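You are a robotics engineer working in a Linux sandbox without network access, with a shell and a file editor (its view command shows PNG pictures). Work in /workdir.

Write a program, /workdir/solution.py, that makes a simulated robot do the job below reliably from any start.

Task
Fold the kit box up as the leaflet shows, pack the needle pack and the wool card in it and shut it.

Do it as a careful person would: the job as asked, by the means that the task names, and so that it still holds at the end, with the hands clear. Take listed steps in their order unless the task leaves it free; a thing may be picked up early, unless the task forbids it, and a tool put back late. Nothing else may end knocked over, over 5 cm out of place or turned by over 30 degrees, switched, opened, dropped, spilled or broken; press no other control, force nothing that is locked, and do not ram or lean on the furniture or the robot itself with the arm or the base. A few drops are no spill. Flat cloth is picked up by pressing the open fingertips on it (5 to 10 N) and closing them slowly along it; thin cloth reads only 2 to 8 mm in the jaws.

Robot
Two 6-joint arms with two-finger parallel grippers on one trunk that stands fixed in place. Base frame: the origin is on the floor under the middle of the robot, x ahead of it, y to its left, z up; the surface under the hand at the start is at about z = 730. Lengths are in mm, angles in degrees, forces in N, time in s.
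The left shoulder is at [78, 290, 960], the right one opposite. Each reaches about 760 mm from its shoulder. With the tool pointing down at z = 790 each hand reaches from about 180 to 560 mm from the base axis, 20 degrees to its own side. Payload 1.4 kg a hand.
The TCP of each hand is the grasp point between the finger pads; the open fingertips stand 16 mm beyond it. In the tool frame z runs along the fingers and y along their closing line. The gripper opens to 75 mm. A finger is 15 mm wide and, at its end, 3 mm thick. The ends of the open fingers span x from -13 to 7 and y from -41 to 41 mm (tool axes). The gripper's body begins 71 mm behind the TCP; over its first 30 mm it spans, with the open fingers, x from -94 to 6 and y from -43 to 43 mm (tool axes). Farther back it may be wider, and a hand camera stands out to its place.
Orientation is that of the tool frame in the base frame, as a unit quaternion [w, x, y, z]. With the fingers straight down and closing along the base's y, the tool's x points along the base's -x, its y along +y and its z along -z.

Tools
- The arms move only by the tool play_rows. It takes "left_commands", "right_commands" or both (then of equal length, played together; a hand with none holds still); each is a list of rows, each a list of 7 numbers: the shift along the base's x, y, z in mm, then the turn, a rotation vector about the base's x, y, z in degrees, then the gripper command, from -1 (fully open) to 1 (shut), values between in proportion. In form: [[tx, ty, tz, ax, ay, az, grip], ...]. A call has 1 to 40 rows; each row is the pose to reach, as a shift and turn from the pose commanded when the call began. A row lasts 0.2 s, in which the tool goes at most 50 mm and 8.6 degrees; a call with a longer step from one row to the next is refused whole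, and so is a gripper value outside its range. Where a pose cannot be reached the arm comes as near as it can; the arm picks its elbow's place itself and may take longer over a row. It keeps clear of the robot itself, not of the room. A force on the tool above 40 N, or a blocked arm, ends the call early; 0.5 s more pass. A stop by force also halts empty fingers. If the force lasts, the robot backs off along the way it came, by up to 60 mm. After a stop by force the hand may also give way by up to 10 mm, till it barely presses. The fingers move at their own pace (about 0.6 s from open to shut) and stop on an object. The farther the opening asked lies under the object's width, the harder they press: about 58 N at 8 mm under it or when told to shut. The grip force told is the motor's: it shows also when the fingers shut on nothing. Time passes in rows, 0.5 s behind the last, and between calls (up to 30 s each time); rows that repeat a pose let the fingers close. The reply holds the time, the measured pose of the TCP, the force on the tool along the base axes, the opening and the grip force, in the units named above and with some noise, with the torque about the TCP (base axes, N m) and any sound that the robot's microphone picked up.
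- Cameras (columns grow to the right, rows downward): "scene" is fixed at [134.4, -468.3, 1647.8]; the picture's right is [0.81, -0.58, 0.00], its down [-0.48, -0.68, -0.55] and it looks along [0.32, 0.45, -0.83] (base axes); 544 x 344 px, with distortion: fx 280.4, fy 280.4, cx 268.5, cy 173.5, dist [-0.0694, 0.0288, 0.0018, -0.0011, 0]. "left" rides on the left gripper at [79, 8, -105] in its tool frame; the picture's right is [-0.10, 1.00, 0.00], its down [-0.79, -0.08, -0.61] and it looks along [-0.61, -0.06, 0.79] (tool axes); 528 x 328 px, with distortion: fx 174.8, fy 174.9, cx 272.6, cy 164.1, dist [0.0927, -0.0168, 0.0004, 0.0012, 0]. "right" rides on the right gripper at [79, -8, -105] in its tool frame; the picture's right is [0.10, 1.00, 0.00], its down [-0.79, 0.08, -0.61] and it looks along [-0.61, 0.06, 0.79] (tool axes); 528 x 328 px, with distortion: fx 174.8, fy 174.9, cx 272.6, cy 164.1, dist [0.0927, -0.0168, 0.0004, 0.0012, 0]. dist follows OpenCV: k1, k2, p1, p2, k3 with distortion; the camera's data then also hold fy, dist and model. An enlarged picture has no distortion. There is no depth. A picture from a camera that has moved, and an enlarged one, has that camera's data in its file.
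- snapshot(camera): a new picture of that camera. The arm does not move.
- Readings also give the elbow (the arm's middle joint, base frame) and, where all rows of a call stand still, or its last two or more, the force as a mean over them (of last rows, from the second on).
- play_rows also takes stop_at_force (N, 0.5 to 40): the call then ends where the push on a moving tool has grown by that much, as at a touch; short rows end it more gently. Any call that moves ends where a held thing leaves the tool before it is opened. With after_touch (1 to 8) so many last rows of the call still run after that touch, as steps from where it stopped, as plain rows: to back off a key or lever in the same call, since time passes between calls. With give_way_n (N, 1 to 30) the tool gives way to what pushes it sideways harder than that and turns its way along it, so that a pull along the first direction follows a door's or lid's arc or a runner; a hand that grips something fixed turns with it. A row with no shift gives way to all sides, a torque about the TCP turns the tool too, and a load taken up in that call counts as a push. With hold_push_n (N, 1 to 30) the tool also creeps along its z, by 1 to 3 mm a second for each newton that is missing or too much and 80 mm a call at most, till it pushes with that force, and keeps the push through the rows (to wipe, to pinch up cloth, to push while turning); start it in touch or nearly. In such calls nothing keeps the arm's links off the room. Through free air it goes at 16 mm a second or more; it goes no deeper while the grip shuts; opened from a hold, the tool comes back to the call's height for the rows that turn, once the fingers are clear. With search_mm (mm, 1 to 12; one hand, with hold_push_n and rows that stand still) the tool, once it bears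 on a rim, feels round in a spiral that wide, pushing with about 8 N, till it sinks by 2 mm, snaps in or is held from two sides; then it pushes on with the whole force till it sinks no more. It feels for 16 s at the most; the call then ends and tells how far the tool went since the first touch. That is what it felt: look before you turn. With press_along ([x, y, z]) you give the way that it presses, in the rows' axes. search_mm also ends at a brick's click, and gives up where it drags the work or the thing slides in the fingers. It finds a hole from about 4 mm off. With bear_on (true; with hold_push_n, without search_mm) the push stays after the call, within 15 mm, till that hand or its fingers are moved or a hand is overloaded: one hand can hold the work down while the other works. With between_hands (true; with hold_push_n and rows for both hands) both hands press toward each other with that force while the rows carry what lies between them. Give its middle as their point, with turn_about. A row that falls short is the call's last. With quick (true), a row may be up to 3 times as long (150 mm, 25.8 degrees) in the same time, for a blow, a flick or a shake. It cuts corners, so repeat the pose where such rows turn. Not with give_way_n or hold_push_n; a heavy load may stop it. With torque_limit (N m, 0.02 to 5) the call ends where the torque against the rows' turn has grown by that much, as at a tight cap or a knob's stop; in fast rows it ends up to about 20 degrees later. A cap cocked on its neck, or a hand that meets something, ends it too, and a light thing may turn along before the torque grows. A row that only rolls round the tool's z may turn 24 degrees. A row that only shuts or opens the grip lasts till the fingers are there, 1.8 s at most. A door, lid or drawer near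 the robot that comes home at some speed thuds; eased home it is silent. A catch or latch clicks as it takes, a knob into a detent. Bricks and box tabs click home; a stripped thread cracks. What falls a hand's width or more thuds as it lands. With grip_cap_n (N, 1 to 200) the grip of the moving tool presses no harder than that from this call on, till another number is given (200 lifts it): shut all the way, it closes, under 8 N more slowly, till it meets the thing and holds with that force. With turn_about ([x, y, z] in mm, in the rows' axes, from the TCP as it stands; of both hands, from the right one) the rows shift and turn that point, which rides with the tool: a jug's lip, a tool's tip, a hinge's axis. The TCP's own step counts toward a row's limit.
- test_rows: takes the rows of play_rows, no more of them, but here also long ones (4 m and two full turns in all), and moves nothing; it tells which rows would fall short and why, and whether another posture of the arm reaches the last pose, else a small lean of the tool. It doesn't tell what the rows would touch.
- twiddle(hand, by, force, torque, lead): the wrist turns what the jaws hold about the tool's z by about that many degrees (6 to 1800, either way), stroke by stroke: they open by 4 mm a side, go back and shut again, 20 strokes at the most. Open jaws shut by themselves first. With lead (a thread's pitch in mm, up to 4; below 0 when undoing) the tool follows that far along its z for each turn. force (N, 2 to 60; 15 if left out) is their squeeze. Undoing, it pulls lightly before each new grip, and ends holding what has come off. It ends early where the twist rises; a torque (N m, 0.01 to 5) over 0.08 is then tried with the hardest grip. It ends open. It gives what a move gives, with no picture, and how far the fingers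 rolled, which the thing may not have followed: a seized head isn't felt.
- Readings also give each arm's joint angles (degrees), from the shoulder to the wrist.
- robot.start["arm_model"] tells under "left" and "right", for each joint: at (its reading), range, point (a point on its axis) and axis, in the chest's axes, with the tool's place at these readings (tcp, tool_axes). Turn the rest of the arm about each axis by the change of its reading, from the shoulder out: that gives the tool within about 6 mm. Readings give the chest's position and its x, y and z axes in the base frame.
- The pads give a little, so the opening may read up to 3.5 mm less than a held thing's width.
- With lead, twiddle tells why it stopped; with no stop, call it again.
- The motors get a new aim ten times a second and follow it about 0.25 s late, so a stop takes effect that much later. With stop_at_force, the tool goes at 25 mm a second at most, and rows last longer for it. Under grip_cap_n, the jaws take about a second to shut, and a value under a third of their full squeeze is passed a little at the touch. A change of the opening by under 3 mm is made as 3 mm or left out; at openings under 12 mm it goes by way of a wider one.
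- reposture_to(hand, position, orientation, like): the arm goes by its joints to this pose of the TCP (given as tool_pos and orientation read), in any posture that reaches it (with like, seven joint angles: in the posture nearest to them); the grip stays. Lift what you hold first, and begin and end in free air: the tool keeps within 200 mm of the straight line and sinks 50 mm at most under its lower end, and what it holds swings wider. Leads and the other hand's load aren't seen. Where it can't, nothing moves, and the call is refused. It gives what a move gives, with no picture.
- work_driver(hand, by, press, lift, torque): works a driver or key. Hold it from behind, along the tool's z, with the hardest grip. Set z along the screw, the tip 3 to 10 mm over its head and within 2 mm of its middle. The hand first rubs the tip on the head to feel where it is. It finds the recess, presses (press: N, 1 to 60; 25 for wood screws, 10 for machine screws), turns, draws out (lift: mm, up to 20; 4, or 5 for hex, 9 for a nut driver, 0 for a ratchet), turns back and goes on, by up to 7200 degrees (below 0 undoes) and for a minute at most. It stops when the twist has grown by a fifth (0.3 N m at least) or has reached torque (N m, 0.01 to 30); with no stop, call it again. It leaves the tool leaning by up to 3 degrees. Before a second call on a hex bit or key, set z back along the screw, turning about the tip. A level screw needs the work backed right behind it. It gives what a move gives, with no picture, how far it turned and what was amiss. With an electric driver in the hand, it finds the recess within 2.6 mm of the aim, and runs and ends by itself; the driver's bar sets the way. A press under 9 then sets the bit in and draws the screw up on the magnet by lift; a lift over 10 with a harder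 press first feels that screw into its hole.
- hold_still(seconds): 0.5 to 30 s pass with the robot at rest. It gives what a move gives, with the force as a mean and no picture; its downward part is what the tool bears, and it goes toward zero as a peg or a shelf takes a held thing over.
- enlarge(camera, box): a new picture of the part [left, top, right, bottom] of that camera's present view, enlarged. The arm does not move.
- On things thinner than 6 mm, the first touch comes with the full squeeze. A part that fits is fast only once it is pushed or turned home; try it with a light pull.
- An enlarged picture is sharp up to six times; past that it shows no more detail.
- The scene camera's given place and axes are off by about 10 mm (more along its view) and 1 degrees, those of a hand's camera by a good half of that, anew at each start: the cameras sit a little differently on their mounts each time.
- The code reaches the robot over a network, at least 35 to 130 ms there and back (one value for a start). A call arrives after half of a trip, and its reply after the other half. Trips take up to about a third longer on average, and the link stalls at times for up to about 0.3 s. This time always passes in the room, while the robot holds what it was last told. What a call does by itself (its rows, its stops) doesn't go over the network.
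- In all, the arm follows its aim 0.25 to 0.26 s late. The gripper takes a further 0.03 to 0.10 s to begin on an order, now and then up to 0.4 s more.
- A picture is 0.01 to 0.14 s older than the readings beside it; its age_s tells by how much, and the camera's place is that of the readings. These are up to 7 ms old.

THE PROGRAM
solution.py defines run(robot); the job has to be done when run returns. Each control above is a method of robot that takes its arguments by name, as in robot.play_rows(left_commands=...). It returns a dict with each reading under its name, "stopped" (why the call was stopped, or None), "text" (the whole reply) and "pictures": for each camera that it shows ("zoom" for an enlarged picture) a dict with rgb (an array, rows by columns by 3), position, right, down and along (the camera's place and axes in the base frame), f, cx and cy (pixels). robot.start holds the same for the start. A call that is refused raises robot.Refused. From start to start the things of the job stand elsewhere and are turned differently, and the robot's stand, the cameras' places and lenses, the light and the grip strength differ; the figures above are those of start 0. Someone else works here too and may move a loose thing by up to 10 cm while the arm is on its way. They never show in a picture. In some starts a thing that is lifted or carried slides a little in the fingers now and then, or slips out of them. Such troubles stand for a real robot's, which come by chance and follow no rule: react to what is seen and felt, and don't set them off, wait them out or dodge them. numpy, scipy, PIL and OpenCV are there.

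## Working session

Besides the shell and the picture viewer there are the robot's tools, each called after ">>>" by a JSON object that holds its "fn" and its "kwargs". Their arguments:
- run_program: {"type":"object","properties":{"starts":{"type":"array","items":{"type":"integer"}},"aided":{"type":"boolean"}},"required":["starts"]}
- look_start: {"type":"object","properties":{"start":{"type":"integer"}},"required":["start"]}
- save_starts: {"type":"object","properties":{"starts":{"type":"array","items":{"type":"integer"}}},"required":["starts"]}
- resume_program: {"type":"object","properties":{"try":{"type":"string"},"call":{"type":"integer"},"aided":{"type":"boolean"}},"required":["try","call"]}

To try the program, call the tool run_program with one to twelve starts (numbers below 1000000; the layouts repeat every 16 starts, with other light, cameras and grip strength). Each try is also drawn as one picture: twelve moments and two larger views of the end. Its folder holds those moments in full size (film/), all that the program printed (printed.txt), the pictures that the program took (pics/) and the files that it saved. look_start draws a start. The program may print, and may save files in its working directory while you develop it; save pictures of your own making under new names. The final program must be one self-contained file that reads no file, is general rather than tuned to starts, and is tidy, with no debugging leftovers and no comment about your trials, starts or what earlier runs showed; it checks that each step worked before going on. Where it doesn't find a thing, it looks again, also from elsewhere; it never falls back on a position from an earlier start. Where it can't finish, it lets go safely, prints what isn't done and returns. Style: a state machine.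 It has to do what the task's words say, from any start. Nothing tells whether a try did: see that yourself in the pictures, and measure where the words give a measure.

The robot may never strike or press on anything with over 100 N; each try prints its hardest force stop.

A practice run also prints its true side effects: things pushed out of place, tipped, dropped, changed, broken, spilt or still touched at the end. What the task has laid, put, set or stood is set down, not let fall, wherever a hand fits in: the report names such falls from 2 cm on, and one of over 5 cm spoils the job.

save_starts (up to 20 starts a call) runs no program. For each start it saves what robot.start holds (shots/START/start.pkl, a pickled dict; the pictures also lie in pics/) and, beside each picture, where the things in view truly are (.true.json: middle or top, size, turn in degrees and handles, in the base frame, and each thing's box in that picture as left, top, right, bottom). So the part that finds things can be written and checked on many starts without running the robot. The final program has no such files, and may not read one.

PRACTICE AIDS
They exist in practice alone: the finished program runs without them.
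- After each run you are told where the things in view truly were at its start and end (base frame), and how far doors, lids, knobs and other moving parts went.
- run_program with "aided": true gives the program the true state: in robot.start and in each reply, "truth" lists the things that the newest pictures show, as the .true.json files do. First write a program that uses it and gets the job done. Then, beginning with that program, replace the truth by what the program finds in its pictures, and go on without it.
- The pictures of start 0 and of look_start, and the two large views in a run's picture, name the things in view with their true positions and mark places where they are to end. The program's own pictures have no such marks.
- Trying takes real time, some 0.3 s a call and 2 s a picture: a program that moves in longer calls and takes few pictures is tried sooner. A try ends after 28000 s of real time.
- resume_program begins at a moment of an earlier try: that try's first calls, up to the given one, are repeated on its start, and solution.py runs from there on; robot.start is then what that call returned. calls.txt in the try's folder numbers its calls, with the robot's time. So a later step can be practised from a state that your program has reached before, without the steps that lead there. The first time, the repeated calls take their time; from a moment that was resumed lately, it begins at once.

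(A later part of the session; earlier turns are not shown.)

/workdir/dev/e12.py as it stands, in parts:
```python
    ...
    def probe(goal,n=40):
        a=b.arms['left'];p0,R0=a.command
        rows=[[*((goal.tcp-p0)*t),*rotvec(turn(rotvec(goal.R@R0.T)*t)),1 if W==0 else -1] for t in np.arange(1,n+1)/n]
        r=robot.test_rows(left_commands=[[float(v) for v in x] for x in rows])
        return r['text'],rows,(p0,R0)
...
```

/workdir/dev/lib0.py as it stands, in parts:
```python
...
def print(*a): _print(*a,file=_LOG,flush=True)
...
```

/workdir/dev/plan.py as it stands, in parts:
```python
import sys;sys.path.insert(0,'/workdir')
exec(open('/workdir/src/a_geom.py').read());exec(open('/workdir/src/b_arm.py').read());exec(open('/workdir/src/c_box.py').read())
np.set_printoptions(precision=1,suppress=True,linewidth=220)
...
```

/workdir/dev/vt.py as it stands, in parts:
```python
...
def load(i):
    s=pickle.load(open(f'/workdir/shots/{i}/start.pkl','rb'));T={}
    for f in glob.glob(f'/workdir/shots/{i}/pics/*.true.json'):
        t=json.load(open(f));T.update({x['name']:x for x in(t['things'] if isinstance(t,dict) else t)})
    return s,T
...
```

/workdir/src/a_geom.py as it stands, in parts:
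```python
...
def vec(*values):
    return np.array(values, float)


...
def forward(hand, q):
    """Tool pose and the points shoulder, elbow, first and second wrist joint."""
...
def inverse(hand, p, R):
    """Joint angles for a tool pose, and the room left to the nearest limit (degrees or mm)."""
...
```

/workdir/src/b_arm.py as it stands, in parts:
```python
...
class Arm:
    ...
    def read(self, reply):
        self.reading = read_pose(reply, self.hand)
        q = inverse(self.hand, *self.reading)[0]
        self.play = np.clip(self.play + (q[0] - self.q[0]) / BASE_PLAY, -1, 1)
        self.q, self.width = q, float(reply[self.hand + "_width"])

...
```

```bash
cd /workdir && cat src/g_job.py && cat src/dev.py && cat go.sh
```

```text
# ---------------------------------------------------------------- the job

LOOKOUTS = [(300, 180), (330, 430), (420, 120), (450, 350)]   # x, and y toward the hand's own side
SLOTS = {"wool card": -19, "needle pack": 36}                  # from the floor's middle toward the back wall
WORK_X = 410

# state: what it achieves, how often it may run, and the creases that it works on
STATES = {
    "find_blank": ("finding the blank", 4, []),
    "calibrate": ("calibrating the arms on the blank", 4, []),
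    "find_things": ("finding the needle pack and the wool card", 3, []),
    "sides": ("folding the sides up", 24, ["left side", "right side"]),
    "ears": ("folding the ears in", 10, [name for name in CREASES if name.endswith("ear")]),
    "front_wall": ("folding the front wall up", 14, ["front wall", "inner wall"]),
    "wall_top": ("folding the wall top over", 5, ["front wall", "inner wall"]),
    "inner_wall": ("locking the inner wall", 8, ["front wall", "inner wall"]),
    "lid_creases": ("folding the wings and the flap of the lid", 32, ["left lid wing", "right lid wing", "lid flap"]),
    "back_wall": ("folding the back wall up", 10, ["back wall", "lid"]),
    "pack": ("packing the box", 10, ["back wall"]),
    "shut": ("shutting the lid", 7, ["back wall", "lid"]),
}


class Job(Folder):
    """The state machine. A state does one step, measures the result, and names the state to go on with."""

    def __init__(self, robot):
        super().__init__(robot)
        self.state, self.visits, self.shaken = "find_blank", Counter(), False
        self.calibration, self.survey = None, []
        self.loose, self.packed = {}, set()

    def run(self):
        while self.state and self.visits[self.state] < STATES[self.state][1]:
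            self.visits[self.state] += 1
            try:
                if self.shaken and STATES[self.state][2]:
                    self.look(self.front_hand if "front wall" in STATES[self.state][2] else self.lid_hand,
                              STATES[self.state][2])
                self.shaken = False
                self.state = getattr(self, self.state)()
            except (Trouble, self.robot.Refused) as trouble:
                print(f"While {STATES[self.state][0]}: {trouble}.")
                self.shaken = True
                self.stand_clear()
        self.stand_clear()
        if self.state:
            print("Not done:", ", ".join(STATES[state][0] for state in list(STATES)[list(STATES).index(self.state):]))
        else:
            print("The box is folded, packed and shut.")

    def stand_clear(self):
        """Let go of the card, and take both hands out of the way."""
        for hand in HANDS:
            arm = self.arms[hand]
            try:
                if self.box and clearance(hand, Aim(*arm.pose(), arm.width, np.zeros(3)), self.box.cloud) < 10:
                    arm.rest()
                    self.let_go(hand, min(arm.width + 15, OPEN), 50)
                self.park(hand)
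            except (Trouble, self.robot.Refused) as trouble:
                print(f"While standing clear: {trouble}.")

    def angle(self, name):
        return self.box.angles[name]

    def survey_picture(self, hand, aim):
        self.travel(hand, aim)
        self.survey.append(self.picture(hand))
        return self.survey[-1]

    def measure_table(self, views):
        self.table_edge, self.far_limit = find_table_edge(views, self.box), self.box.cloud[:, 0].max() + 25

    def find_blank(self):
        self.box, views = None, []
        for x, y in LOOKOUTS:
            for hand, sign in zip(HANDS, (1, -1)):
                views.append(self.survey_picture(hand, Aim(vec(x, sign * y, 970), leaning(-X, 10), OPEN)))
            self.calibration = Calibration(self.arms, find_blank(views))
            if sum(self.calibration.add(view) for view in views):
                self.calibration.solve()
                self.box = self.calibration.box
                self.measure_table(views)
                return "calibrate"
        raise Trouble("the blank is not in sight")

    def calibration_poses(self, hand, count):
        """Poses that show much of the blank and differ as much as they can in their joint angles."""
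        aims = [aim for along, distance in product((-90, 50, 190), (250, 330))
                for aim in self.viewpoints(hand, self.box.place(0, along), distance)]
        aims = [aim for aim, (_, shown) in zip(aims, self.foresee(hand, Fit([], self.box), aims)) if shown > 170]
        if len(aims) < count:
            raise Trouble("the blank cannot be seen from enough sides")
        joints = vec(*[self.arms[hand].joints(aim)[0] for aim in aims])
        joints /= joints.std(0)
        chosen = [np.argmin(np.linalg.norm(joints - joints.mean(0), axis=1))]
        while len(chosen) < count:
            chosen.append(np.argmax(cdist(joints, joints[chosen]).min(1)))
        return [aims[i] for i in chosen[:1] + sorted(chosen[1:], key=lambda i: joints[i, 5])]

    def calibrate(self):
        calibration, views = self.calibration, []
        for hand in HANDS:
            self.park(other(hand))
            for index, aim in enumerate(self.calibration_poses(hand, 9)):
                views.append(self.survey_picture(hand, aim))
                if calibration.add(views[-1]) and index < 2:
                    calibration.solve()
            calibration.apexes[hand] = views[-1], find_apexes(views[-9:])
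        misses = calibration.solve()
        self.box = calibration.box
        good = Counter(view.arm.hand for (view, _, _), miss in zip(calibration.sightings, misses) if miss < 4)
        if min(good[hand] for hand in HANDS) < max(6, 0.4 * len(misses) - 1):
            return "find_blank"
        self.measure_table(views)
        return "find_things"

    def find_things(self):
        for name in THINGS:
            patches = [patch for view in self.survey for patch in view.find(name) if patch.whole or patch.cut]
            patches.sort(key=lambda patch: (not patch.whole, -patch.area))
            self.locate(name, [patch.place for patch in patches[:3]])
        self.look(self.lid_hand)
        return "sides"

    def overlook(self, spot):
        """A picture of a spot on the table, from as nearly above it as a hand gets."""
        hand = "left" if spot[1] > 0 else "right"
        aims = self.viewpoints(hand, spot, 260) or self.viewpoints(hand, spot * (0.8, 0.9, 1), 330)
        self.travel(hand, best([(-(aim.R @ GAZE)[2], aim) for aim in aims], "look at the table"))
        return self.picture(hand)

    def locate(self, name, hints):
        """Find a loose thing: first at the places hinted at, then all along the table."""
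        for spot in [*hints, *[vec(x, y, TABLE) for x in (450, 560, 330) for y in (250, -250, 450, -450, 50)]]:
            for _ in range(3):
                patches = [patch for patch in self.overlook(spot).find(name) if patch.whole or patch.cut]
                if not patches:
                    break
                patch = max(patches, key=lambda patch: (patch.whole, patch.area))
                if patch.whole:
                    self.loose[name] = patch
                    return patch
                spot = patch.place
        raise Trouble(f"the {name} is not in sight")

    def arrange(self, *shifts, x=WORK_X, support=105):
        """Slide the box to where the hands work best, as far as the table and the loose things allow.

        That is at x, and by one of the shifts from the middle toward the lid's side. The floor's middle stays so far
        on the table as support says. True if the box was moved.
        """
        box, nearest, sign = self.box, self.table_edge + support, np.sign(self.box.back[1])
        x, yaw = max(min(x, self.far_limit - 140), nearest), 90 - 90 * sign
        things = vec(*[(*(patch.place + t * heading(patch.heading))[:2], THINGS[name][1] / 2)
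                       for name, patch in self.loose.items() for t in np.linspace(-0.4, 0.4, 5) * THINGS[name][0]])
        card = Box(0, 0, 0, box.angles).rim[0][:, :2]

        def space(at):
            local = (things[:, :2] - (at.x, at.y)) @ turn(Z * at.yaw)[:2, :2]
            return np.min(cdist(local, card) - things[:, 2:])

        def cost(at):
            return (min(abs(at.y - sign * shift) for shift in shifts) + 3 * abs(at.x - x)
                    + 6 * abs(wrapped(at.yaw - yaw)) + 0.2 * abs(at.y - box.y)
                    + 6 * max(0, 35 - space(at)) + 10 * max(0, nearest - at.x))

        goals = [Box(x + dx, y, yaw + turned, box.angles)
                 for dx, y, turned in product((0, -15, -30), range(-200, 201, 10), (0, -8, 8, -16, 16))]
        for goal in sorted(goals, key=cost):
            if cost(goal) > cost(box) - 70:
                return False
            if all(space(box.toward(goal, share)) > min(12, space(box) - 1) for share in np.linspace(0, 1, 9)):
                self.slide(goal)
                self.look(self.lid_hand)
                return True
        return False

    def sides(self):
        low = [name for name in self.box.pair("side") if self.angle(name) < 85]
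        if not low:
            return "ears"
        if not self.arrange(110, -110, x=385, support=55 if low[0] == self.box.pair("side")[0] else 105):
            spots = [along * self.box.back for along in (-25, 0, 25)]
            self.look(self.stroke(low[0], HANDS, spots, 158 + 8 * (self.angle(low[0]) > 72)), low[:1])
        return "sides"

    def fold_ears(self, hand, names, holding_places):
        peaks = {name: 157 + 7 * (self.angle(name) > 60) for name in names}
        ways = [self.ear_way(hand, name, peaks[name]) for name in names]
        self.travel(hand, self.above(hand, ways[0][0]))
        self.hold(other(hand), holding_places, sum(ways, []), 10)
        for name in names:
            self.fold_ear(hand, name, peaks[name])
        self.lift(other(hand), 40)
        self.look(hand, names, self.box.pair("side"))

    def ears(self):
        for hand, end, along in ((self.lid_hand, "back", -140), (self.front_hand, "front", 190)):
            names = [name for name in self.box.pair(f"{end} ear") if self.angle(name) < 84]
            if names:
                if not self.arrange(40):
                    self.fold_ears(hand, names, [self.box.place(0, along, CARD)])
                return "ears"
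        return "sides" if min(map(self.angle, self.box.pair("side"))) < 80 else "front_wall"

    def front_wall(self):
        hand = self.front_hand
        if self.angle("front wall") > 35:
            return "wall_top"
        if self.angle("front wall") + self.angle("inner wall") > 18:
            self.pull_front(hand)
            self.look(hand, ["front wall", "inner wall"])
        elif not self.arrange(40):
            self.stroke("inner wall", [hand], [-20 * self.box.away], 160, widest=8)
            self.look(hand, ["inner wall"])
        return "front_wall"

    def wall_top(self):
        self.bend_wall_top(self.front_hand)
        self.look(self.front_hand, ["front wall", "inner wall"], ["wall top"])
        return "inner_wall" if self.angle("wall top") + self.angle("inner wall") > 42 else "wall_top"

    def inner_wall(self):
        hand, clicks = self.front_hand, self.clicks
        if self.angle("front wall") < 78:
            self.lock_front(hand)
            self.look(hand, ["front wall"])
        if self.angle("front wall") < 78:
            self.box = self.box.but({"wall top": 50, "inner wall": 45})
            self.look(hand, ["front wall", "inner wall"], ["wall top"])
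            return "inner_wall"
        for across in (0, -45, 45):
            if across == 0 or self.clicks < clicks + 2:
                self.press_wall_top(hand, across)
        self.box = self.box.but(LOCKED)
        self.look(hand, ["front wall"], [*self.box.pair("side"), *self.box.pair("back ear")])
        return "lid_creases" if self.angle("front wall") > 83 else "inner_wall"

    def lid_creases(self):
        box = self.box
        low = [name for name in box.pair("lid wing") if self.angle(name) < 86]
        if low:
            name, spots, peak = low[0], [-10 * box.back], 167
        elif self.angle("lid flap") < 62:
            name, spots, peak = "lid flap", [-15 * box.away], 128 + 6 * (self.angle("lid flap") > 54)
        else:
            return "back_wall"
        if not self.arrange(-90):
            self.look(self.stroke(name, [self.lid_hand], spots, peak), [name])
        return "lid_creases"

    def back_wall(self):
        hand, ears = self.lid_hand, self.box.pair("back ear")
        if self.angle("back wall") > 33:
            return "pack"
        sprung = [name for name in ears if self.angle(name) < 85]
        if sprung and self.angle("back wall") < 5:
            self.fold_ears(hand, sprung, [self.box.place(0, -71, 55)])
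        elif self.angle("back wall") < 8:
            self.lift_lid(hand)
            self.look(hand, ["back wall"], ["lid"])
        else:
            self.sweep_lid(hand)
            self.look(hand, ["back wall"], ["lid"])
        return "back_wall"

    def plan_transfer(self, name, patch):
        """The hand, and its poses that take a thing across its width and set it in its slot."""
        box, width, options = self.box, THINGS[name][1], []
        slot = box.place(0, SLOTS[name], CARD)
        for hand, flip, lean, roll in product(HANDS, (0, 180), (0, 10, 20, 30), (0, -8, 8, -16, 16)):
            side = heading(patch.heading + flip)
            R, raised = turn(side * roll) @ leaning(side, lean), (4 + 6 * sind(lean) + 0.6 * width * abs(sind(roll))) * Z
            pick = Aim(patch.place + raised, R, min(width + 24, OPEN))
            put = Aim(slot + raised, turn(Z * (bearing(-box.away) - bearing(side))) @ R, width + 8)
            room = self.arms[hand].room([pick, pick.but(40 * Z), put, put.but(75 * Z)])
            if room > 2:
                space = min(clearance(hand, aim, box.standing) for aim in (pick, put, put.but(75 * Z)))
                options.append((2 * min(room, 12) + 1.5 * min(space, 4) - 0.25 * lean - abs(roll), (hand, pick, put)))
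        return best(options, f"put the {name} in")

    def transfer(self, name):
        """Put a thing in its slot. Gives the hand."""
        hand, pick, put = self.plan_transfer(name, self.locate(name, [self.loose[name].place]))
        arm, (length, width, height, _) = self.arms[hand], THINGS[name]
        self.approach(hand, pick.but((height + 12) * Z))
        self.move(hand, pick, stride=12)
        self.settle(hand, within=1.5)
        if height - 6 < self.grip(hand, 0, cap=22) < width + 6:
            axis = unit(pick.R[:, 0] * (1, 1, 0))
            self.carrying = [pick.R.T @ (pick.place + t * length * axis + 6 * Z - pick.tcp) for t in (-0.5, 0, 0.5)]
            try:
                self.approach(hand, self.above(hand, put.but(width=0)), within=1.5)
                self.move(hand, put.but(10 * Z, width=0), put.but(-2 * Z, width=0), stride=12)
            except Trouble:
                if arm.width > height - 6:
                    self.travel(hand, pick.but(width=0))
            self.carrying = []
        self.move(hand, arm.aim.but(width=min(max(arm.width, width) + 9, OPEN)))
        self.lift(hand, 60)
        return hand

    def lies_inside(self, name):
        """Whether a thing lies lengthwise on the floor of the box."""
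        box = self.box
        for patch in self.overlook(box.place(0, SLOTS[name])).find(name, TABLE + CARD):
            offset = patch.place - box.place(0, SLOTS[name])
            if (abs(offset @ box.away) < 28 and abs(offset @ box.back) < 18
                    and abs(sind(patch.heading - box.yaw)) < 0.3):
                return True
        return False

    def pack(self):
        for name in SLOTS:
            if name not in self.packed:
                self.look(self.transfer(name))
                if self.lies_inside(name):
                    self.packed.add(name)
                return "pack"
        return "shut"

    def shut(self):
        if self.angle("back wall") > 82 and self.angle("back wall") + self.angle("lid") > 173:
            return None
        self.shut_lid(self.lid_hand)
        self.look(self.front_hand, ["back wall", "lid"])
        return "shut"


def run(robot):
    Job(robot).run()


# ================================================================ DEV ONLY
import pickle,os,glob,time as _time,traceback,sys as _sys
from PIL import Image
np.set_printoptions(precision=1,suppress=True,linewidth=220)
MOCK=os.getcwd().startswith('/tmp/mk')
_LOG=open('log.txt','w');_V=open('calls_log.txt','w')
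def log(*a): print(*a,file=_LOG,flush=True);print(*a,file=_V,flush=True)
def vlog(*a): print(*a,file=_V,flush=True)
def things(r):
    t=r.get('truth') or [];t=t['things'] if isinstance(t,dict) else t
    return {x['name']:x for x in t}
def ab(n): return ''.join(w[0] for w in n.split())
TRUTH={}
def tstr(names=None):
    k=TRUTH.get('kit box')
    if not k: return ''
    return f"{[int(x) for x in k['centre'][:2]]} {k.get('yaw')} t{k.get('tilt')} "+' '.join(ab(n[8:])+'='+str(round(x['now'])) for n,x in sorted(TRUTH.items()) if 'now' in x and abs(x['now'])>2.5 and (names is None or n[8:] in names))
_take=Body.take
def take(s,r):
    s.calls=getattr(s,'calls',0)+1;s.now=r.get('time_s');s.last=r
    TRUTH.update(things(r))
    odd=[l for l in r['text'].split('\n') if l and not l.startswith(('time_s','left_','right_','chest ','left joints allow','right joints allow','taken','stops so far','stopped','picture'))]
    out=_take(s,r)
    st=[f for f in traceback.extract_stack() if f.name not in('take','play','move','move_both','<listcomp>','w','grip','wait','work')];where='/'.join(f.name for f in st[-2:])+':'+str(st[-1].lineno)
    if (odd or r.get('stopped')) : (vlog if 'left the tool' in str(r.get('stopped')) else log)('  NOTE',where,(r.get('stopped') or '')[11:70],*[o[:110] for o in odd])
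    if s.box and not MOCK:
        B=turn(Z*s.box.yaw);h=[h for h in HANDS if np.linalg.norm(s.arms[h].place()[:2]-(s.box.x,s.box.y))<380 and s.arms[h].place()[2]<920]
        vlog(f'   #{s.calls}',where,*[f"{x[0]}{(s.arms[x].place(s.arms[x].aim.point)-s.box.place(0,0))@B} m{s.arms[x].miss()[0]@B} w{s.arms[x].width:.1f}" for x in h],'|',tstr())
    return out
Body.take=take
_picture=Mover.picture
class Spy:
    def __init__(s,r): s.r=r
    def __getattr__(s,n): return getattr(s.r,n)
    def snapshot(s,**k):
        s.shot=s.r.snapshot(**k);TRUTH.update(things(s.shot));return s.shot
def picture(s,hand):
    v=_picture(s,hand);s.calls+=1
    if not MOCK: pickle.dump({'pic':s.robot.shot['pictures'][hand],'truth':dict(TRUTH),'hand':hand,'box':s.box and (s.box.x,s.box.y,s.box.yaw,s.box.angles),'other':s.balls(other(hand)),'arms':{h:dict(vars(a),aim=None) for h,a in s.arms.items()}},open(f'p{s.calls:04d}.pkl','wb'))
    return v
Mover.picture=picture
def wrap(cls,name,after):
    f=getattr(cls,name)
    def w(s,*a,**k):
        c=getattr(s,'calls',0);r=f(s,*a,**k);after(s,r,c,*a,**k);return r
    setattr(cls,name,w)
def after_look(s,r,c,hand,folded=(),touched=()):
    b=s.box;k=TRUTH.get('kit box');T=lambda n:TRUTH.get('kit box '+n,{}).get('now',np.nan)
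    e=f"err{vec(b.x-k['centre'][0],b.y-k['centre'][1],wrapped(b.yaw-k['yaw']))}" if k and not MOCK else ''
    log(f'  see {hand[0]} ({b.x:.0f},{b.y:.0f},{b.yaw:.0f})',e,*[f"{ab(n)}={b.angles[n]:.0f}"+(f"/{T(n):.0f}" if e else '') for n in(*folded,*touched)],f'q{FIT.share:.2f}/{FIT.count}/{len(FIT.views)}')
wrap(Mover,'look',after_look)
def keep_fit(s,*a,**k):
    global FIT;FIT=s
wrap(Fit,'refine',keep_fit)
wrap(Folder,'plan_stroke',lambda s,r,c,name,*a:log(f"  stroke {ab(name)} {r[0][0]} cam{(r[1].side@(s.box.back+s.box.away)):+.0f} tilt{r[1].tilt} roll{r[1].roll:.0f} d{r[1].foot:.0f} peak{r[1].peak:.0f} N{min(-s.arms[r[0]].bearable(x).force[2] for x in r[1].way):.0f} room{s.arms[r[0]].room([s.arms[r[0]].bearable(x) for x in r[1].way]):.0f}"))
wrap(Folder,'slide',lambda s,r,c,g:log(f'  slide to ({g.x:.0f},{g.y:.0f},{g.yaw:.0f})'))
for _n in('fold_ear','pull_front','bend_wall_top','lock_front','lift_lid','sweep_lid','shut_lid'): wrap(Folder,_n,lambda s,r,c,*a,_n=_n:log(' ',_n,f'#{c}-{s.calls}'))
def after_locate(s,r,c,name,hints):
    t=TRUTH.get(name);log('  found',name,r.place[:2],round(r.heading),t and vec(*(r.place[:2]-t['centre'][:2]),(r.heading-t['yaw']+90)%180-90),f'calls {s.calls-c}')
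wrap(Job,'locate',after_locate)
wrap(Job,'plan_transfer',lambda s,r,c,name,p:log('  transfer',name,r[0],r[1].R[:,2]*10))
wrap(Job,'lies_inside',lambda s,r,c,name:log('  inside',name,r,TRUTH.get(name)and(TRUTH[name]['centre'],TRUTH[name]['yaw'],TRUTH[name]['tilt'])))
_solve=Calibration.solve
def solve(s):
    m=_solve(s)
    if len(s.apexes)==2: log('  calib',len(m),m)
    return m
Calibration.solve=solve
wrap(Job,'calibrate',lambda s,r,c:log('  edge',s.table_edge,'far',round(s.far_limit),r,vec(s.box.x,s.box.y,s.box.yaw),tstr()))
def plain(o):
    if isinstance(o,(Aim,Arm,Box,View)): return ('OBJ',type(o).__name__,{k:plain(v) for k,v in vars(o).items() if k not in('frames','rim','cloud','standing','rgb','light','tint','things','table','card')})
    if isinstance(o,Patch): return ('PATCH',tuple(o))
    if type(o) is dict: return {k:plain(v) for k,v in o.items()}
    return o
def unplain(o):
    if type(o) is tuple and len(o) and isinstance(o[0],str):
        if o[0]=='PATCH': return Patch(*o[1])
        x=globals()[o[1]].__new__(globals()[o[1]]);vars(x).update(unplain(o[2]));return x
    if type(o) is dict: return {k:unplain(v) for k,v in o.items()}
    return o
class Stop(BaseException): pass
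STOP_AT=None;MAXV={};CHANGE=lambda s:None
def state_hook(name):
    f=getattr(Job,name)
    def w(s):
        if s.visits[name]==1: log(f'== {name} #{getattr(s,"calls",0)} t={getattr(s,"now",0)} real={_time.time()-T0:.0f}',tstr())
        if name not in('find_blank','calibrate','find_things') and not MOCK:
            pickle.dump((plain({k:v for k,v in vars(s).items() if k not in('robot','calibration','survey','last')}),dict(TRUTH)),open(f'st_{s.now:.1f}.pkl','wb'));vlog('STATE',name,s.calls,s.now)
        if name==STOP_AT or s.visits[name]>MAXV.get(name,99): raise Stop
        try: return f(s)
        except Exception as e:
            log('  TROUBLE',repr(e),[f'{x.name}:{x.lineno}' for x in traceback.extract_tb(e.__traceback__)][1:]);raise
    setattr(Job,name,w)
for _n in STATES: state_hook(_n)
T0=_time.time()
def run(robot):
    global JOB
    JOB=job=Job(Spy(robot));TRUTH.update(things(robot.start));t=robot.start['time_s']
    if t>0:
        for f in sorted(glob.glob(f'/workdir/runs/*/st_{t:.1f}.pkl')):
            d,T=pickle.load(open(f,'rb'));d=unplain(d)
            if np.linalg.norm(d['arms']['left'].reading[0]-robot.start['left_tool_pos'])<2: break
        else: raise RuntimeError(f'no state for {t}')
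        vars(job).update(d);TRUTH.update(T);job.visits.clear();log('resumed',f)
        for h in HANDS: job.framing[h].arm=job.arms[h];vars(job.arms[h]).setdefault('unsure',False)
        CHANGE(job)
    try: job.run()
    except Stop: pass
    log('END',job.state,f'#{job.calls} t={job.now} real={_time.time()-T0:.0f}',tstr(),*[(TRUTH[n]['centre'],TRUTH[n]['yaw']) for n in THINGS if n in TRUTH and not MOCK])
#!/bin/bash
# go.sh [extra python line]: build the dev program
cd /workdir; cat src/[a-g]_*.py src/dev.py > solution.py; echo "$1" >> solution.py; python3 -m py_compile solution.py
```

```bash
cd /workdir && cat src/d_see.py
```

```text
# ---------------------------------------------------------------- seeing

FINGER = vec((7, 0, 17), (-7, 0, 17), (7, 4, 17), (-7, 4, 17), (-58, 0, -28), (-58, 14, -28), (7, 28, -48),
             (-62, 28, -48), (7, 0, -72), (-95, 0, -72), (-95, 30, -72), (7, 30, -72))
PALM = vec(*product((7, -95), (60, -60), (-66, -100)))
APEXES = vec((5.5, -39.6, 15.5), (5.5, 39.6, 15.5))
CAMERA_DOUBT = (1.0, 0.25)   # mm and degrees, once the arms are calibrated
EDGE_NOISE = 3.0             # variance of an edge point, in pixels squared

# length, width and height of each thing, and the length of its coloured part
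THINGS = {"wool card": (110, 51, 18, 86), "needle pack": (135, 36, 20, 135)}
Patch = namedtuple("Patch", "place heading area cut whole")


def behind(balls, origin, rays):
    """Which rays from a point meet one of these balls."""
    centres = balls[:, :3] - origin
    along = np.maximum(rays / np.linalg.norm(rays, axis=-1, keepdims=True) @ centres.T, 0)
    return ((centres ** 2).sum(1) - along ** 2 < balls[:, 3] ** 2).any(-1)


class View:
    """A picture of a hand camera, freed of distortion, with the arm's reading at that moment."""

    def __init__(self, arm, picture, other_arm):
        self.arm, self.q, self.play = arm, arm.q, arm.play
        p, R = arm.reading
        self.mount = (R.T @ (picture["position"] - p),
                      R.T @ np.column_stack([picture[axis] for axis in ("right", "down", "along")]))
        self.f, self.centre = picture["f"], vec(picture["cx"], picture["cy"])
        given, plain = (vec((self.f, 0, self.centre[0]), (0, fy, self.centre[1]), (0, 0, 1))
                        for fy in (picture.get("fy", self.f), self.f))
        source = cv2.GaussianBlur(picture["rgb"].astype("f4"), (0, 0), 0.6)
        maps = cv2.initUndistortRectifyMap(given, vec(*picture.get("dist", np.zeros(5))), None, plain,
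                                           source.shape[1::-1], cv2.CV_32FC1)
        rgb = cv2.remap(source, *maps, cv2.INTER_LINEAR, borderValue=(np.nan,) * 3)
        hidden = np.isnan(rgb[..., 0]).astype("u1")
        finger = FINGER + (0, arm.width / 2, 0)
        for part in (finger, finger * (1, -1, 1), PALM):
            cv2.fillConvexPoly(hidden, cv2.convexHull(self.pixels(part, self.mounted(arm.errors)).astype("i4")), 1)
        self.free = cv2.dilate(hidden, np.ones((7, 7)), borderValue=1) == 0
        camera = self.camera()
        rays = self.rays(np.dstack(np.indices(hidden.shape)[::-1]), camera)
        self.open = self.free & ~behind(other_arm, camera[0], rays)
        self.rgb = np.nan_to_num(rgb) + 3
        self.sort_colours()

    def sort_colours(self):
        """Balance the colours on the white table, and mark what is table, card, wool and needle pack."""
        light = self.rgb.mean(2)
        grey = self.open & (np.ptp(self.rgb, axis=2) < 0.3 * light) & (light > 0.5 * np.percentile(light, 95))
        white = np.median(self.rgb[grey], axis=0) if grey.sum() > 500 else np.full(3, 200.0)
        red, green, blue = np.moveaxis(self.rgb / white, 2, 0)
        self.light = (red + green + blue) / 3
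        self.tint = (red - blue) / (3 * self.light)
        self.table = self.open & (self.light > 0.45) & (abs(self.tint) < 0.055)
        self.card = self.open & (self.light > 0.2) & (self.tint > 0.08) & (1 - blue / green > 0.8 * (1 - green / red))
        self.things = {"wool card": self.open & (red > 0.2) & (green < 0.42 * red) & (blue > green),
                       "needle pack": self.open & (green > 0.2) & (self.tint < -0.06) & (green > 1.14 * red)}

    def imagined(self, aim):
        """This view as it would be framed from another pose."""
        view = copy.copy(self)
        view.q, view.play = self.arm.joints(aim)[0], 0
        return view

    def mounted(self, errors):
        return self.mount[0] + errors[12:15], turn(errors[15:]) @ self.mount[1]

    def camera(self, errors=None):
        """The camera's place and axes in the base frame."""
        errors = self.arm.errors if errors is None else errors
        (p, R), (place, axes) = self.arm.true_pose(self.q, self.play, errors), self.mounted(errors)
        return p + R @ place, R @ axes

    def pixels(self, points, camera):
        local = (points - camera[0]) @ camera[1]
        return local[..., :2] / np.maximum(local[..., 2:], 3) * self.f + self.centre

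    def rays(self, pixels, camera):
        return (pixels - self.centre) / self.f @ camera[1][:, :2].T + camera[1][:, 2]

    def on_plane(self, pixels, height, camera):
        rays = self.rays(pixels, camera)
        return camera[0] + rays * (height - camera[0][2]) / np.minimum(rays[..., 2:], -0.05)

    @staticmethod
    def sample(image, pixels, order=0):
        return map_coordinates(image, [pixels[..., 1], pixels[..., 0]], order=order)

    def drawn(self, box, camera, scale=1):
        """Where the box would show in this picture."""
        points, _, normals = box.rim
        image = np.zeros([scale * n for n in self.open.shape], "u1")
        for face in (-CARD / 2, CARD / 2):
            corners = (((self.pixels(points + face * normals, camera) + 0.5) * scale - 0.5) * 8).astype("i4")
            for outline in np.split(corners, np.flatnonzero(np.diff(RIM_PANEL)) + 1):
                cv2.fillPoly(image, [outline], 1, shift=3)
        return image.view(bool)

    def mismatch(self, box, camera):
        drawn = self.drawn(box, camera)
        return np.count_nonzero(drawn & self.table) - np.count_nonzero(drawn & self.card)

    def outline(self, box, camera):
        """The rim points that would show against the table: their numbers, places, pixels and normals."""
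        points, outward, normals = box.rim
        along = np.cross(normals, outward)
        across = np.cross(along, points - camera[0])
        across *= np.sign((across * outward).sum(1))[:, None]
        points = points + CARD / 2 * np.sign((across * normals).sum(1))[:, None] * normals
        at = self.pixels(points, camera)
        normal = (self.pixels(points + along, camera) - at)[:, ::-1] * (1, -1)
        normal *= np.sign((normal * (self.pixels(points + 1e-2 * across, camera) - at)).sum(1))[:, None]
        normal /= np.linalg.norm(normal, axis=1)[:, None] + 1e-9
        drawn, seen = self.drawn(box, camera, 3), outward.any(1) & ((points - camera[0]) @ camera[1][:, 2] > 20)
        for step in (1, 2.5, 4):
            seen &= ~self.sample(drawn, (at + step * normal + 0.5) * 3 - 0.5)
        for step in (-3, 3):
            seen &= self.sample(self.free, at + step * normal)
        return np.flatnonzero(seen), points[seen], at[seen], normal[seen]

    def edges(self, at, normal, reach):
        """How far along its normal the card's edge lies from each pixel (nan if none), and which can be judged."""
        steps = np.arange(-reach - 1.5, reach + 1.6, 0.5)
        line = at[:, None] + steps[:, None] * normal[:, None]
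        tint, light = self.sample(self.tint, line, 1), self.sample(self.light * self.open, line, 1)
        drop = (tint[:, :-4] - tint[:, 4:]) * (light[:, 4:] > 0.33) * (light[:, :-4] > 0.12)
        best = drop[:, 1:-1].argmax(1) + 1
        before, peak, after = (drop[np.arange(len(best)), best + i] for i in (-1, 0, 1))
        offset = steps[best + 2] + 0.25 * (before - after) / np.minimum(before - 2 * peak + after, -1e-6)
        offset[(peak < 0.025) | (abs(offset) > reach + 0.5)] = np.nan
        return offset, self.sample(self.table | self.card, at + 3.5 * normal) & self.sample(self.open, at - 3 * normal)

    def slopes(self, points, at, normal, camera, rates):
        """How outline pixels move along their normals with the box's unknowns, and with the camera's pose."""
        rays = points - camera[0]
        gradient = np.column_stack([self.f * normal, ((self.centre - at) * normal).sum(1)]) @ camera[1].T
        gradient /= (rays @ camera[1][:, 2])[:, None]
        return np.einsum("knj,nj->nk", rates, gradient), -np.hstack([gradient, np.radians(np.cross(rays, gradient))])

    def find(self, name, level=TABLE):
        """The patches of a thing's colour that lie on the table or on the card."""
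        _, width, height, length = THINGS[name]
        camera, patches = self.camera(), []
        mask = cv2.morphologyEx(self.things[name].astype("u1"), cv2.MORPH_CLOSE, np.ones((5, 5)))
        for contour in cv2.findContours(mask, cv2.RETR_EXTERNAL, cv2.CHAIN_APPROX_SIMPLE)[0]:
            hull = cv2.convexHull(contour)
            if cv2.contourArea(hull) < 40:
                continue
            blob = cv2.fillConvexPoly(np.zeros_like(mask), hull, 1)
            ring = cv2.dilate(blob, np.ones((9, 9))) > blob
            foot, top = (cv2.convexHull(self.on_plane(hull[:, 0], z, camera)[:, :2].astype("f4"))
                         for z in (level, level + height))
            area, shape = cv2.intersectConvexConvex(foot, top)
            if 300 < area < 1.6 * length * width and np.mean((self.table | self.card)[ring]) > 0.3:
                middle, size, angle = cv2.minAreaRect(shape)
                cut = self.open[ring].mean() < 0.97
                whole = not cut and abs(max(size) - length) < 16 and height - 6 < min(size) < width + 12
                patches.append(Patch(vec(*middle, level), angle + 90 * (size[1] > size[0]), area, cut, whole))
        return [patch for patch in patches if patch.place[0] < 800 and abs(patch.place[1]) < 750]


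class Fit:
    """The box laid into views. Unknowns: the box's place, crease angles, and a shift and turn of each camera."""

    def __init__(self, views, box, creases=(), place=(10, 10, 4), camera=CAMERA_DOUBT):
        self.views, self.prior, self.names = views, box, list(creases)
        self.cameras = [view.camera() for view in views]
        self.size = 3 + len(self.names)
        self.spread = vec(*place, *[creases[name] for name in self.names], *np.repeat(camera * len(views), 3))
        self.values = np.zeros(len(self.spread))
        self.covariance = np.diag(self.spread[:self.size] ** 2)
        self.share, self.count = 0.0, 0

    def model(self, values):
        old = self.prior
        angles = {name: old.angles[name] + value for name, value in zip(self.names, values[3:])}
        return (Box(*(vec(old.x, old.y, old.yaw) + values[:3]), {**old.angles, **angles}),
                [(place + change[:3], turn(change[3:]) @ axes)
                 for (place, axes), change in zip(self.cameras, values[self.size:].reshape(-1, 6))])

    @property
    def box(self):
        return self.model(self.values)[0]

    def rates(self):
        """How the rim points move with each unknown of the box."""
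        steps = 0.01 * np.eye(len(self.values))[:self.size]
        return (vec(*[self.model(self.values + step)[0].rim[0] for step in steps]) - self.box.rim[0]) / 0.01

    def cost(self, values):
        box, cameras = self.model(values)
        return (sum(view.mismatch(box, camera) for view, camera in zip(self.views, cameras))
                + 8 * np.sum((values / self.spread) ** 2))

    def search(self, steps=(1, 0.5, 0.25)):
        """Match areas: scan each doubtful crease, then creep downhill in steps that are shares of each spread."""
        axes, best = np.diag(self.spread), self.cost(self.values)
        for share in steps:
            for sweep in range(12):
                start = best
                for i in np.flatnonzero(self.spread >= 3):
                    scan = 3 <= i < self.size and self.spread[i] > 10 and share == 1 and sweep < 2
                    trials = [self.values + move * axes[i]
                              for move in (np.linspace(-2.5, 2.5, 21) if scan else (-share, share))]
                    costs = [self.cost(trial) for trial in trials]
                    if min(costs) < best:
                        best, self.values = min(costs), trials[np.argmin(costs)]
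                if best > start - 3:
                    break
        return self

    def refine(self, reaches=(8, 5, 3, 2, 2)):
        """Match edges. Notes the share of the outline that was found, and the doubt that is left."""
        stiffness = np.diag(EDGE_NOISE / self.spread ** 2)
        for reach in reaches:
            (box, cameras), rates, parts = self.model(self.values), self.rates(), []
            for view, camera in zip(self.views, cameras):
                index, points, at, normal = view.outline(box, camera)
                offset, clear = view.edges(at, normal, reach)
                parts.append([part[clear]
                              for part in (-offset, *view.slopes(points, at, normal, camera, rates[:, index]))])
            misses, by_box, by_camera = zip(*parts)
            miss, slopes = np.concatenate(misses), np.hstack([np.vstack(by_box), block_diag(*by_camera)])
            for _ in range(4):
                weight = np.nan_to_num(1 / (1 + (miss / max(0.6, reach / 4)) ** 2))
                normal = slopes.T @ (slopes * weight[:, None]) + stiffness
                step = -np.linalg.solve(normal, slopes.T @ np.nan_to_num(weight * miss) + stiffness @ self.values)
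                self.values += step
                miss = miss + slopes @ step
        self.count = np.count_nonzero(abs(miss) < 1.2)
        self.share = self.count / max(len(miss), 1)
        self.covariance = EDGE_NOISE * np.linalg.inv(normal)[:self.size, :self.size]
        return self

    def foresee(self, views, other_arm, table_edge):
        """For each imagined view: the doubt that it would leave, and how much of the outline it would show."""
        box, rates, results = self.box, self.rates(), []
        known = block_diag(np.linalg.inv(self.covariance), np.diag(np.repeat(CAMERA_DOUBT, 3) ** -2))
        for view in views:
            camera = view.camera()
            index, points, at, normal = view.outline(box, camera)
            clear = view.on_plane(at + 4 * normal, TABLE, camera)[:, 0] > table_edge
            clear &= ~behind(other_arm, camera[0], points - camera[0])
            slopes = np.hstack(view.slopes(points, at, normal, camera, rates[:, index]))[clear]
            variances = np.diag(np.linalg.inv(known + slopes.T @ slopes / EDGE_NOISE))
            results.append((np.sqrt(variances[:self.size]), clear.sum()))
        return results


CELL = 5.0
GRID = np.dstack([*np.meshgrid(np.arange(100, 900, CELL), np.arange(-700, 700, CELL), indexing="ij"),
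                  np.full((160, 280), TABLE)])


def from_above(views, kind):
    """In how many views each cell of the table's plane shows as table, as card, or at all (open)."""
    return sum(view.sample(getattr(view, kind), view.pixels(GRID, view.camera())).astype("f4") for view in views)


def find_blank(views):
    """The place and turn at which the flat blank best covers the card that is seen."""
    evidence, finds = from_above(views, "card") - from_above(views, "table"), []
    for yaw in range(-180, 180, 6):
        shape = np.zeros((151, 151), "u1")
        for *_, outline in PANELS.values():
            corners = vec(*outline) @ turn(Z * yaw)[:2, :2].T / CELL + 75
            cv2.fillPoly(shape, [corners[:, ::-1].round().astype("i4")], 1)
        weights = 1.6 * shape - 0.6 * cv2.dilate(shape, np.ones((15, 15)))
        score = cv2.filter2D(evidence, -1, weights.astype("f4"), borderType=cv2.BORDER_CONSTANT)
        finds.append((score.max(), *GRID.reshape(-1, 3)[score.argmax(), :2], yaw))
    return Box(*max(finds)[1:])


def find_table_edge(views, box):
    """The x at which the white table begins. Where that does not show, as far as the flat blank reaches."""
    blank = cv2.convexHull(((box.cloud[:, 1::-1] - GRID[0, 0, 1::-1]) / CELL).astype("i4"))
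    bare = (abs(GRID[..., 1]) < 320) & (cv2.fillConvexPoly(np.zeros(GRID.shape[:2], "u1"), blank, 1) == 0)
    white, seen = (np.convolve((from_above(views, kind) * bare).sum(1), np.ones(5), "valid")
                   for kind in ("table", "open"))
    xs = GRID[5:-4, 0, 0]
    step = (white[5:] / (seen[5:] + 50) - (white[:-5] + 50) / (seen[:-5] + 50)) * (xs < box.x - 80)
    return xs[step.argmax()] if step.max() > 0.25 else box.cloud[:, 0].min()


def find_apexes(views):
    """The pixels of the two dark fingertips, which alone stay put in all views of one camera."""
    still, finds, zoom = np.median([view.rgb.max(2) for view in views], axis=0), [], 8
    for u, v in views[0].pixels(APEXES, views[0].mount).astype(int) - 25:
        window = still[v:v + 55, u:u + 51]
        level = 0.45 * np.percentile(window, 5) + 0.55 * np.median(window[:12])
        dark = cv2.resize(window, None, fx=zoom, fy=zoom, interpolation=cv2.INTER_CUBIC) < level
        _, labels, stats, _ = cv2.connectedComponentsWithStats(dark.astype("u1"))
        rows, columns = np.nonzero(labels == 1 + np.argmax(stats[1:, cv2.CC_STAT_AREA]))
        finds.append((u + (columns[rows < rows.min() + 1.5 * zoom].mean() + 0.5) / zoom - 0.5,
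                      v + rows.min() / zoom - 0.5))
    return vec(*finds)


class Calibration:
    """Both arms' errors and the blank's place, from the camera poses that pictures of the flat blank tell."""

    SPREAD = np.tile(np.repeat((2, 2, 8, 1, 6, 0.7), 3), 2)

    def __init__(self, arms, box):
        self.arms, self.box, self.sightings, self.apexes = arms, box, [], {}

    def add(self, view):
        """Note where the camera is on the blank. False if the blank does not show well."""
        fit = Fit([view], self.box, place=(0.01,) * 3, camera=(10, 3)).search().refine()
        if fit.share < 0.85 or fit.count < 110:
            return False
        (place, axes), (R, t) = fit.model(fit.values)[1][0], self.box.frames["floor"]
        self.sightings.append((view, R.T @ (place - t), R.T @ axes))
        return True

    def misses(self, values):
        errors, (R, t) = dict(zip(HANDS, values[3:].reshape(2, 18))), Box(*values[:3]).frames["floor"]
        parts = []
        for view, on_blank, turned in self.sightings:
            place, axes = view.camera(errors[view.arm.hand])
            parts += [place + 250 * axes[:, 2] - t - R @ (on_blank + 250 * turned[:, 2]),
                      4 * rotvec(axes @ (R @ turned).T)]
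        for hand, (view, found) in self.apexes.items():
            parts.append(5 * (view.pixels(APEXES, view.mounted(errors[hand])) - found).ravel())
        return np.concatenate([*parts, values[3:] / self.SPREAD])

    def solve(self):
        """Update the arms and the blank. Gives the miss of each sighting, in mm."""
        start = np.concatenate([(self.box.x, self.box.y, self.box.yaw), *[self.arms[hand].errors for hand in HANDS]])
        result = least_squares(self.misses, start, loss="soft_l1", f_scale=2, x_scale="jac", max_nfev=15)
        self.box = Box(*result.x[:3])
        for hand, errors in zip(HANDS, result.x[3:].reshape(2, 18)):
            self.arms[hand].errors = errors
            self.arms[hand].rest()
        return np.linalg.norm(result.fun[:6 * len(self.sightings)].reshape(-1, 6), axis=1)
```

```bash
cd /workdir && cat dev/x3.py; cat > t20.py <<'EOF'
import pickle,numpy as np,collections,re
exec(open('src/a_geom.py').read())
np.set_printoptions(precision=1,suppress=True,linewidth=200)
D=pickle.load(open('runs/071_start15/probe.pkl','rb'))
C=collections.Counter(re.sub(r'[-\d.]+','#',d[3]) for d in D)
for k,v in C.most_common(8): print(v,k[:400].replace('\n',' | '))
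print([d[3] for d in D if 'body' in d[3]][0])
EOF
python3 t20.py; cat old/src1/e_ops.py | sed -n '/def sweep_way/,/^def /p' | head -60; cat dev/e20.py
```

```text
STOP_AT='sides'
_run=run
def run(robot):
    _run(robot);j=JOB;rng=np.random.default_rng(0);out=[]
    j.park('right')
    for h,sg,n in(('left',1,900),('right',-1,300)):
        arm=j.arms[h];p=vec(370,sg*200,860);j.travel(h,Aim(p,leaning(unit((arm_foot(h)-p)*(1,1,0)),0),75))
        p0,R0=arm.command;k=0
        while k<n:
            p=vec(rng.uniform(150,380),sg*rng.uniform(-120,450),rng.uniform(630,900));home=bearing(arm_foot(h)-p)
            R=leaning(heading(home+rng.uniform(-110,110)),rng.uniform(0,50),heading(rng.uniform(0,360)));q,room=inverse(h,p,R)
            if room<3: continue
            w=vec(*forward(h,q)[2][2:])
            if not 150<w[:,0].min()<310: continue
            k+=1;r=robot.test_rows(**{h+'_commands':[[*map(float,p-p0),*map(float,rotvec(R@R0.T)),-1.]]})
            out.append((h,p,R,r['text']))
        j.park(h)
    pickle.dump(out,open('probe.pkl','wb'));log(Counter(re.sub(r'[-\d.]+','#',o[3])[:230] for o in out).most_common(8))
731 every row is in reach
224 left hand would fall short: row # (row #: the arm would meet the robot's body; short by # mm and # degrees; no clear posture reaches the last pose from here; it does with the tool turned by [#, #, #] degrees about the base axes)
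123 left hand would fall short: row # (row #: the arm would meet the robot's body; short by # mm and # degrees; no clear posture reaches the last pose from here)
60 right hand would fall short: row # (row #: the arm would meet the robot's body; short by # mm and # degrees; no clear posture reaches the last pose from here; it does with the tool turned by [#, #, #] degrees about the base axes)
26 left hand would fall short: row # (row #: the arm would meet the robot's body; short by # mm and # degrees; another posture of the arm reaches the last pose)
24 right hand would fall short: row # (row #: the arm would meet the robot's body; short by # mm and # degrees; no clear posture reaches the last pose from here)
12 right hand would fall short: row # (row #: the arm would meet the robot's body; short by # mm and # degrees; another posture of the arm reaches the last pose)
left hand would fall short: row 1 (row 1: the arm would meet the robot's body; short by 30.0 mm and 5.0 degrees; no clear posture reaches the last pose from here)
    def sweep_way(self, flap, side, end, depth=11):
        """With the back of the shut fingers, turn a standing flap over by its edge, then by its face."""
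        R, way = astride(flap, 0, 0, side), []
        for angle in np.linspace(flap.angle, end, 14):
            if angle < 90:
                point, radius = fingertip(R, -flap.out, 10) - depth * Z, flap.length
            else:
                point, radius = fingertip(R, -flap.out, 7), flap.length - depth
            moment = min(4 * (angle - flap.angle), 35 + 1.65 * angle)
            way.append(Aim(flap.at(angle, radius) - CARD / 2 * flap.normal(angle), R, 0, point,
                           moment / radius * flap.normal(angle)))
        return way
def run(robot):
    b=Hands(robot);box=again(b,'030_start15/s0');h='left';o='right'
    names=('right side','left side');sh=25*box.back
    ways=[b.sweep_way(box.flap(n,sh),box.back,140) for n in names];log([b.arms[h].room(w) for w in ways])
    b.travel(h,ways[0][0].but(40*Z),TABLE+80)
    b.press(o,b.best_hold(o,[box.place(0,-150,3)],ways[0]+ways[1]),12)
    for n in names:
        box=true_box(b,box);f=box.flap(n,sh);way=b.sweep_way(f,box.back,140)
        b.travel(h,way[0].but(10*f.out),TABLE+70);b.settle(h,within=2)
        for i in(0,5,10): b.move(h,*way[i:i+5],stride=10);rep(b,h,'sweep')
        last=b.sweep_way(f,box.back,148)[-1]
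        for F in(12,18,24):
            b.move(h,last.but(force=-F*(Z+.22*f.out)));b.wait(3);rep(b,h,f'press {F}')
        b.move(h,*[w.but(force=w.force*.6) for w in way[:4:-1]],way[4].but(12*f.out,force=(0,0,0)),stride=15);b.lift(h,40);log('free',tstr(b.reply))
    b.lift(o,60);save_state(b,'sides')
    zoomat(b,box.place(0,0,30),150,'z0')
```

```bash
cd /workdir && cat mock.py
```

```text
"""dry run of solution.py on an ideal arm and a drawn world in which every expectation comes true. usage: mock.py start"""
import sys,pickle,json,glob,os,numpy as np,cv2,traceback
from scipy.spatial.transform import Rotation as Ro
N=int(sys.argv[1]);os.makedirs(f'/tmp/mk{N}',exist_ok=True);os.chdir(f'/tmp/mk{N}')
G={};exec(compile(open('/workdir/solution.py').read(),'solution.py','exec'),G);globals().update({k:v for k,v in G.items() if k not in('log',)});log=G['log']
EDGE={9:160,1:190,2:200,4:190,5:190,6:200,11:205,7:255,12:245,13:230,15:255,0:300,3:300,10:310,8:330,14:295}[N]
class Robot:
    class Refused(Exception): pass
    def __init__(s):
        s.start=pickle.load(open(f'/workdir/shots/{N}/start.pkl','rb'));T={}
        for f in glob.glob(f'/workdir/shots/{N}/pics/*.true.json'):
            t=json.load(open(f));T.update({x['name']:x for x in(t['things'] if isinstance(t,dict) else t)})
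        s.box=Box(*T['kit box']['centre'][:2],T['kit box']['yaw']);s.items={n:[vec(*T[n]['centre'][:2],730),T[n]['yaw']] for n in THINGS}
        s.r=dict(s.start,text='',stopped=None);s.n=0;s.seen=set();s.held={}
        s.V={h:View(Arm(h,s.start),s.start['pictures'][h],np.zeros((0,4))) for h in HANDS}
    def warn(s,what,val):
        st=[f for f in traceback.extract_stack() if f.filename=='solution.py' and f.name not in('play','move','move_both','w','run','work')];key='/'.join(f.name for f in st[-3:])
        if (key,what) not in s.seen: s.seen.add((key,what));log('    !!',what,round(val),key,st[-1].lineno)
    def play_rows(s,left_commands=None,right_commands=None,**k):
        s.n+=1;P={h:read_pose(s.r,h) for h in HANDS};C={'left':left_commands,'right':right_commands};Q=dict(P);job=G['JOB']
        assert len(left_commands or right_commands)<=40
        free=any(f.name=='travel' for f in traceback.extract_stack())
        for i in range(len(left_commands or right_commands)):
            for h,c in C.items():
                if c: Q[h]=(P[h][0]+c[i][:3],turn(c[i][3:6])@P[h][1]);s.r[h+'_width']=max((1-c[i][6])*37.5,2.3)
            A={h:Aim(*Q[h],s.r[h+'_width'],np.zeros(3)) for h in Q};B={h:bulk(h,A[h]) for h in Q};g=gap(B['left'],B['right'])
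            if g<-5: s.warn('arms gap',g)
            for h in Q:
                if not C[h]: continue
                q,room=inverse(h,*Q[h])
                if room<-1: s.warn(h+' limit '+str(q.round()),room)
                c=B[h][15:17];d=np.hypot(np.maximum(c[:,0]-140,0),np.maximum(np.maximum(890-c[:,2],c[:,2]-930),0)).min()
                if d<80: s.warn(h+' near body',d)
                if free and job.box and 0<i<len(C[h])-4 and len(job.box.standing):
                    d=clearance(h,A[h],job.box.standing)
                    if d<-3: s.warn(h+' hits box',d)
        for h in Q:
            x,y,z,w=Ro.from_matrix(Q[h][1]).as_quat();s.r[h+'_tool_pos']=list(Q[h][0]);s.r[h+'_orientation']=[w,x,y,z]
            tip=Q[h][0]+16*Q[h][1][:,2];hd=bearing(Q[h][1][:,0])
            if h in s.held and s.r[h+'_width']>30: s.items[s.held.pop(h)]=[vec(*tip[:2],733),hd]
            for n,(p,_) in s.items.items():
                if s.r[h+'_width']<5 and np.linalg.norm(tip-p)<25 and job.state=='pack': s.held[h]=n
            if h in s.held: s.r[h+'_width']=THINGS[s.held[h]][1]-2
        s.r['time_s']=s.r['time_s']+.5+.2*len(left_commands or right_commands)
        return dict(s.r)
    def hold_still(s,**k): return dict(s.r)
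    def snapshot(s,camera):
        v=s.V[camera];p,R=read_pose(s.r,camera);cam=(p+R@v.mount[0],R@v.mount[1]);K=2
        g=v.on_plane(np.dstack(np.indices((328,528))[::-1]),730,cam);im=np.where((g[...,:1]>EDGE),vec(200,200,200),vec(70,35,30)).repeat(K,0).repeat(K,1).astype('u1')
        im[v.drawn(s.box,cam,K)]=(190,150,105)
        def poly(P,c): cv2.fillConvexPoly(im,cv2.convexHull(((v.pixels(P,cam)+.5)*K-.5).round().astype('i4')),c)
        for n,(c,a) in s.items.items():
            _,w,h,l=THINGS[n];P=c+vec(*product((-l/2,l/2),(-w/2,w/2),(0,h)))@turn(Z*a).T
            if ((P-cam[0])@cam[1][:,2]).min()>20 and s.box.angles['lid']<60: poly(P,(150,30,40) if 'wool' in n else(35,80,100))
        for k in(1,-1): poly(p+(vec((5.5,2.1,15.5),(0,0,5),(-55,0,-28),(-55,12,-28),(6,24,-48),(6,0,-70),(-90,0,-70))+(0,s.r[camera+'_width']/2,0))*(1,k,1)@R.T,(25,25,25))
        pic=dict(rgb=cv2.resize(im,(528,328),interpolation=cv2.INTER_AREA),position=cam[0],right=cam[1][:,0],down=cam[1][:,1],along=cam[1][:,2],f=v.f,cx=v.centre[0],cy=v.centre[1])
        return dict(s.r,pictures={camera:pic})
r=Robot();_look=Mover.look
def look(s,*a,**k):
    if s.state!='find_things': r.box=s.box
    return _look(s,*a,**k)
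Mover.look=look
G['find_apexes']=lambda views:views[0].pixels(APEXES,views[0].mount)
G['run'](r);print('mock ok',r.n,'calls')
```

```bash
cd /workdir && cat > t20.py <<'EOF'
import pickle,numpy as np,collections,re
exec(open('src/a_geom.py').read())
import matplotlib;matplotlib.use('Agg');import matplotlib.pyplot as plt
np.set_printoptions(precision=1,suppress=True,linewidth=200)
D=pickle.load(open('runs/071_start15/probe.pkl','rb'))
W=[];y=[];Q=[]
for h,p,R,t in D:
    q,_=inverse(h,p,R);_,_,(s,e,w,c)=forward(h,q);m=vec(1,1 if h=='left' else -1,1)
    W.append([e*m,w*m,c*m,(p+R@vec(-44,0,-125))*m,(p+R@vec(79,0,-105))*m,p*m]);y.append(0 if 'body' not in t else 2 if 'another posture' in t else 1);Q.append(q)
W=np.array(W);y=np.array(y);Q=np.array(Q);pickle.dump((W,y,Q),open('/tmp/W.pkl','wb'))
f,a=plt.subplots(2,4,figsize=(20,10))
for j,(k,n) in enumerate(((1,'wrist'),(2,'centre'),(4,'camera'),(0,'elbow'))):
    for i,ax in enumerate((2,1)):
        a[i,j].scatter(W[:,k,0],W[:,k,ax],c=np.array(['g','r','b'])[y],s=8);a[i,j].set_title(n+' x vs '+'xyz'[ax]);a[i,j].grid()
plt.tight_layout();plt.savefig('v/a.png',dpi=80)
EOF
python3 t20.py
```

```text
Traceback (most recent call last):
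  File "/workdir/t20.py", line 3, in <module>
    import matplotlib;matplotlib.use('Agg');import matplotlib.pyplot as plt
    ^^^^^^^^^^^^^^^^^
ModuleNotFoundError: No module named 'matplotlib'
```

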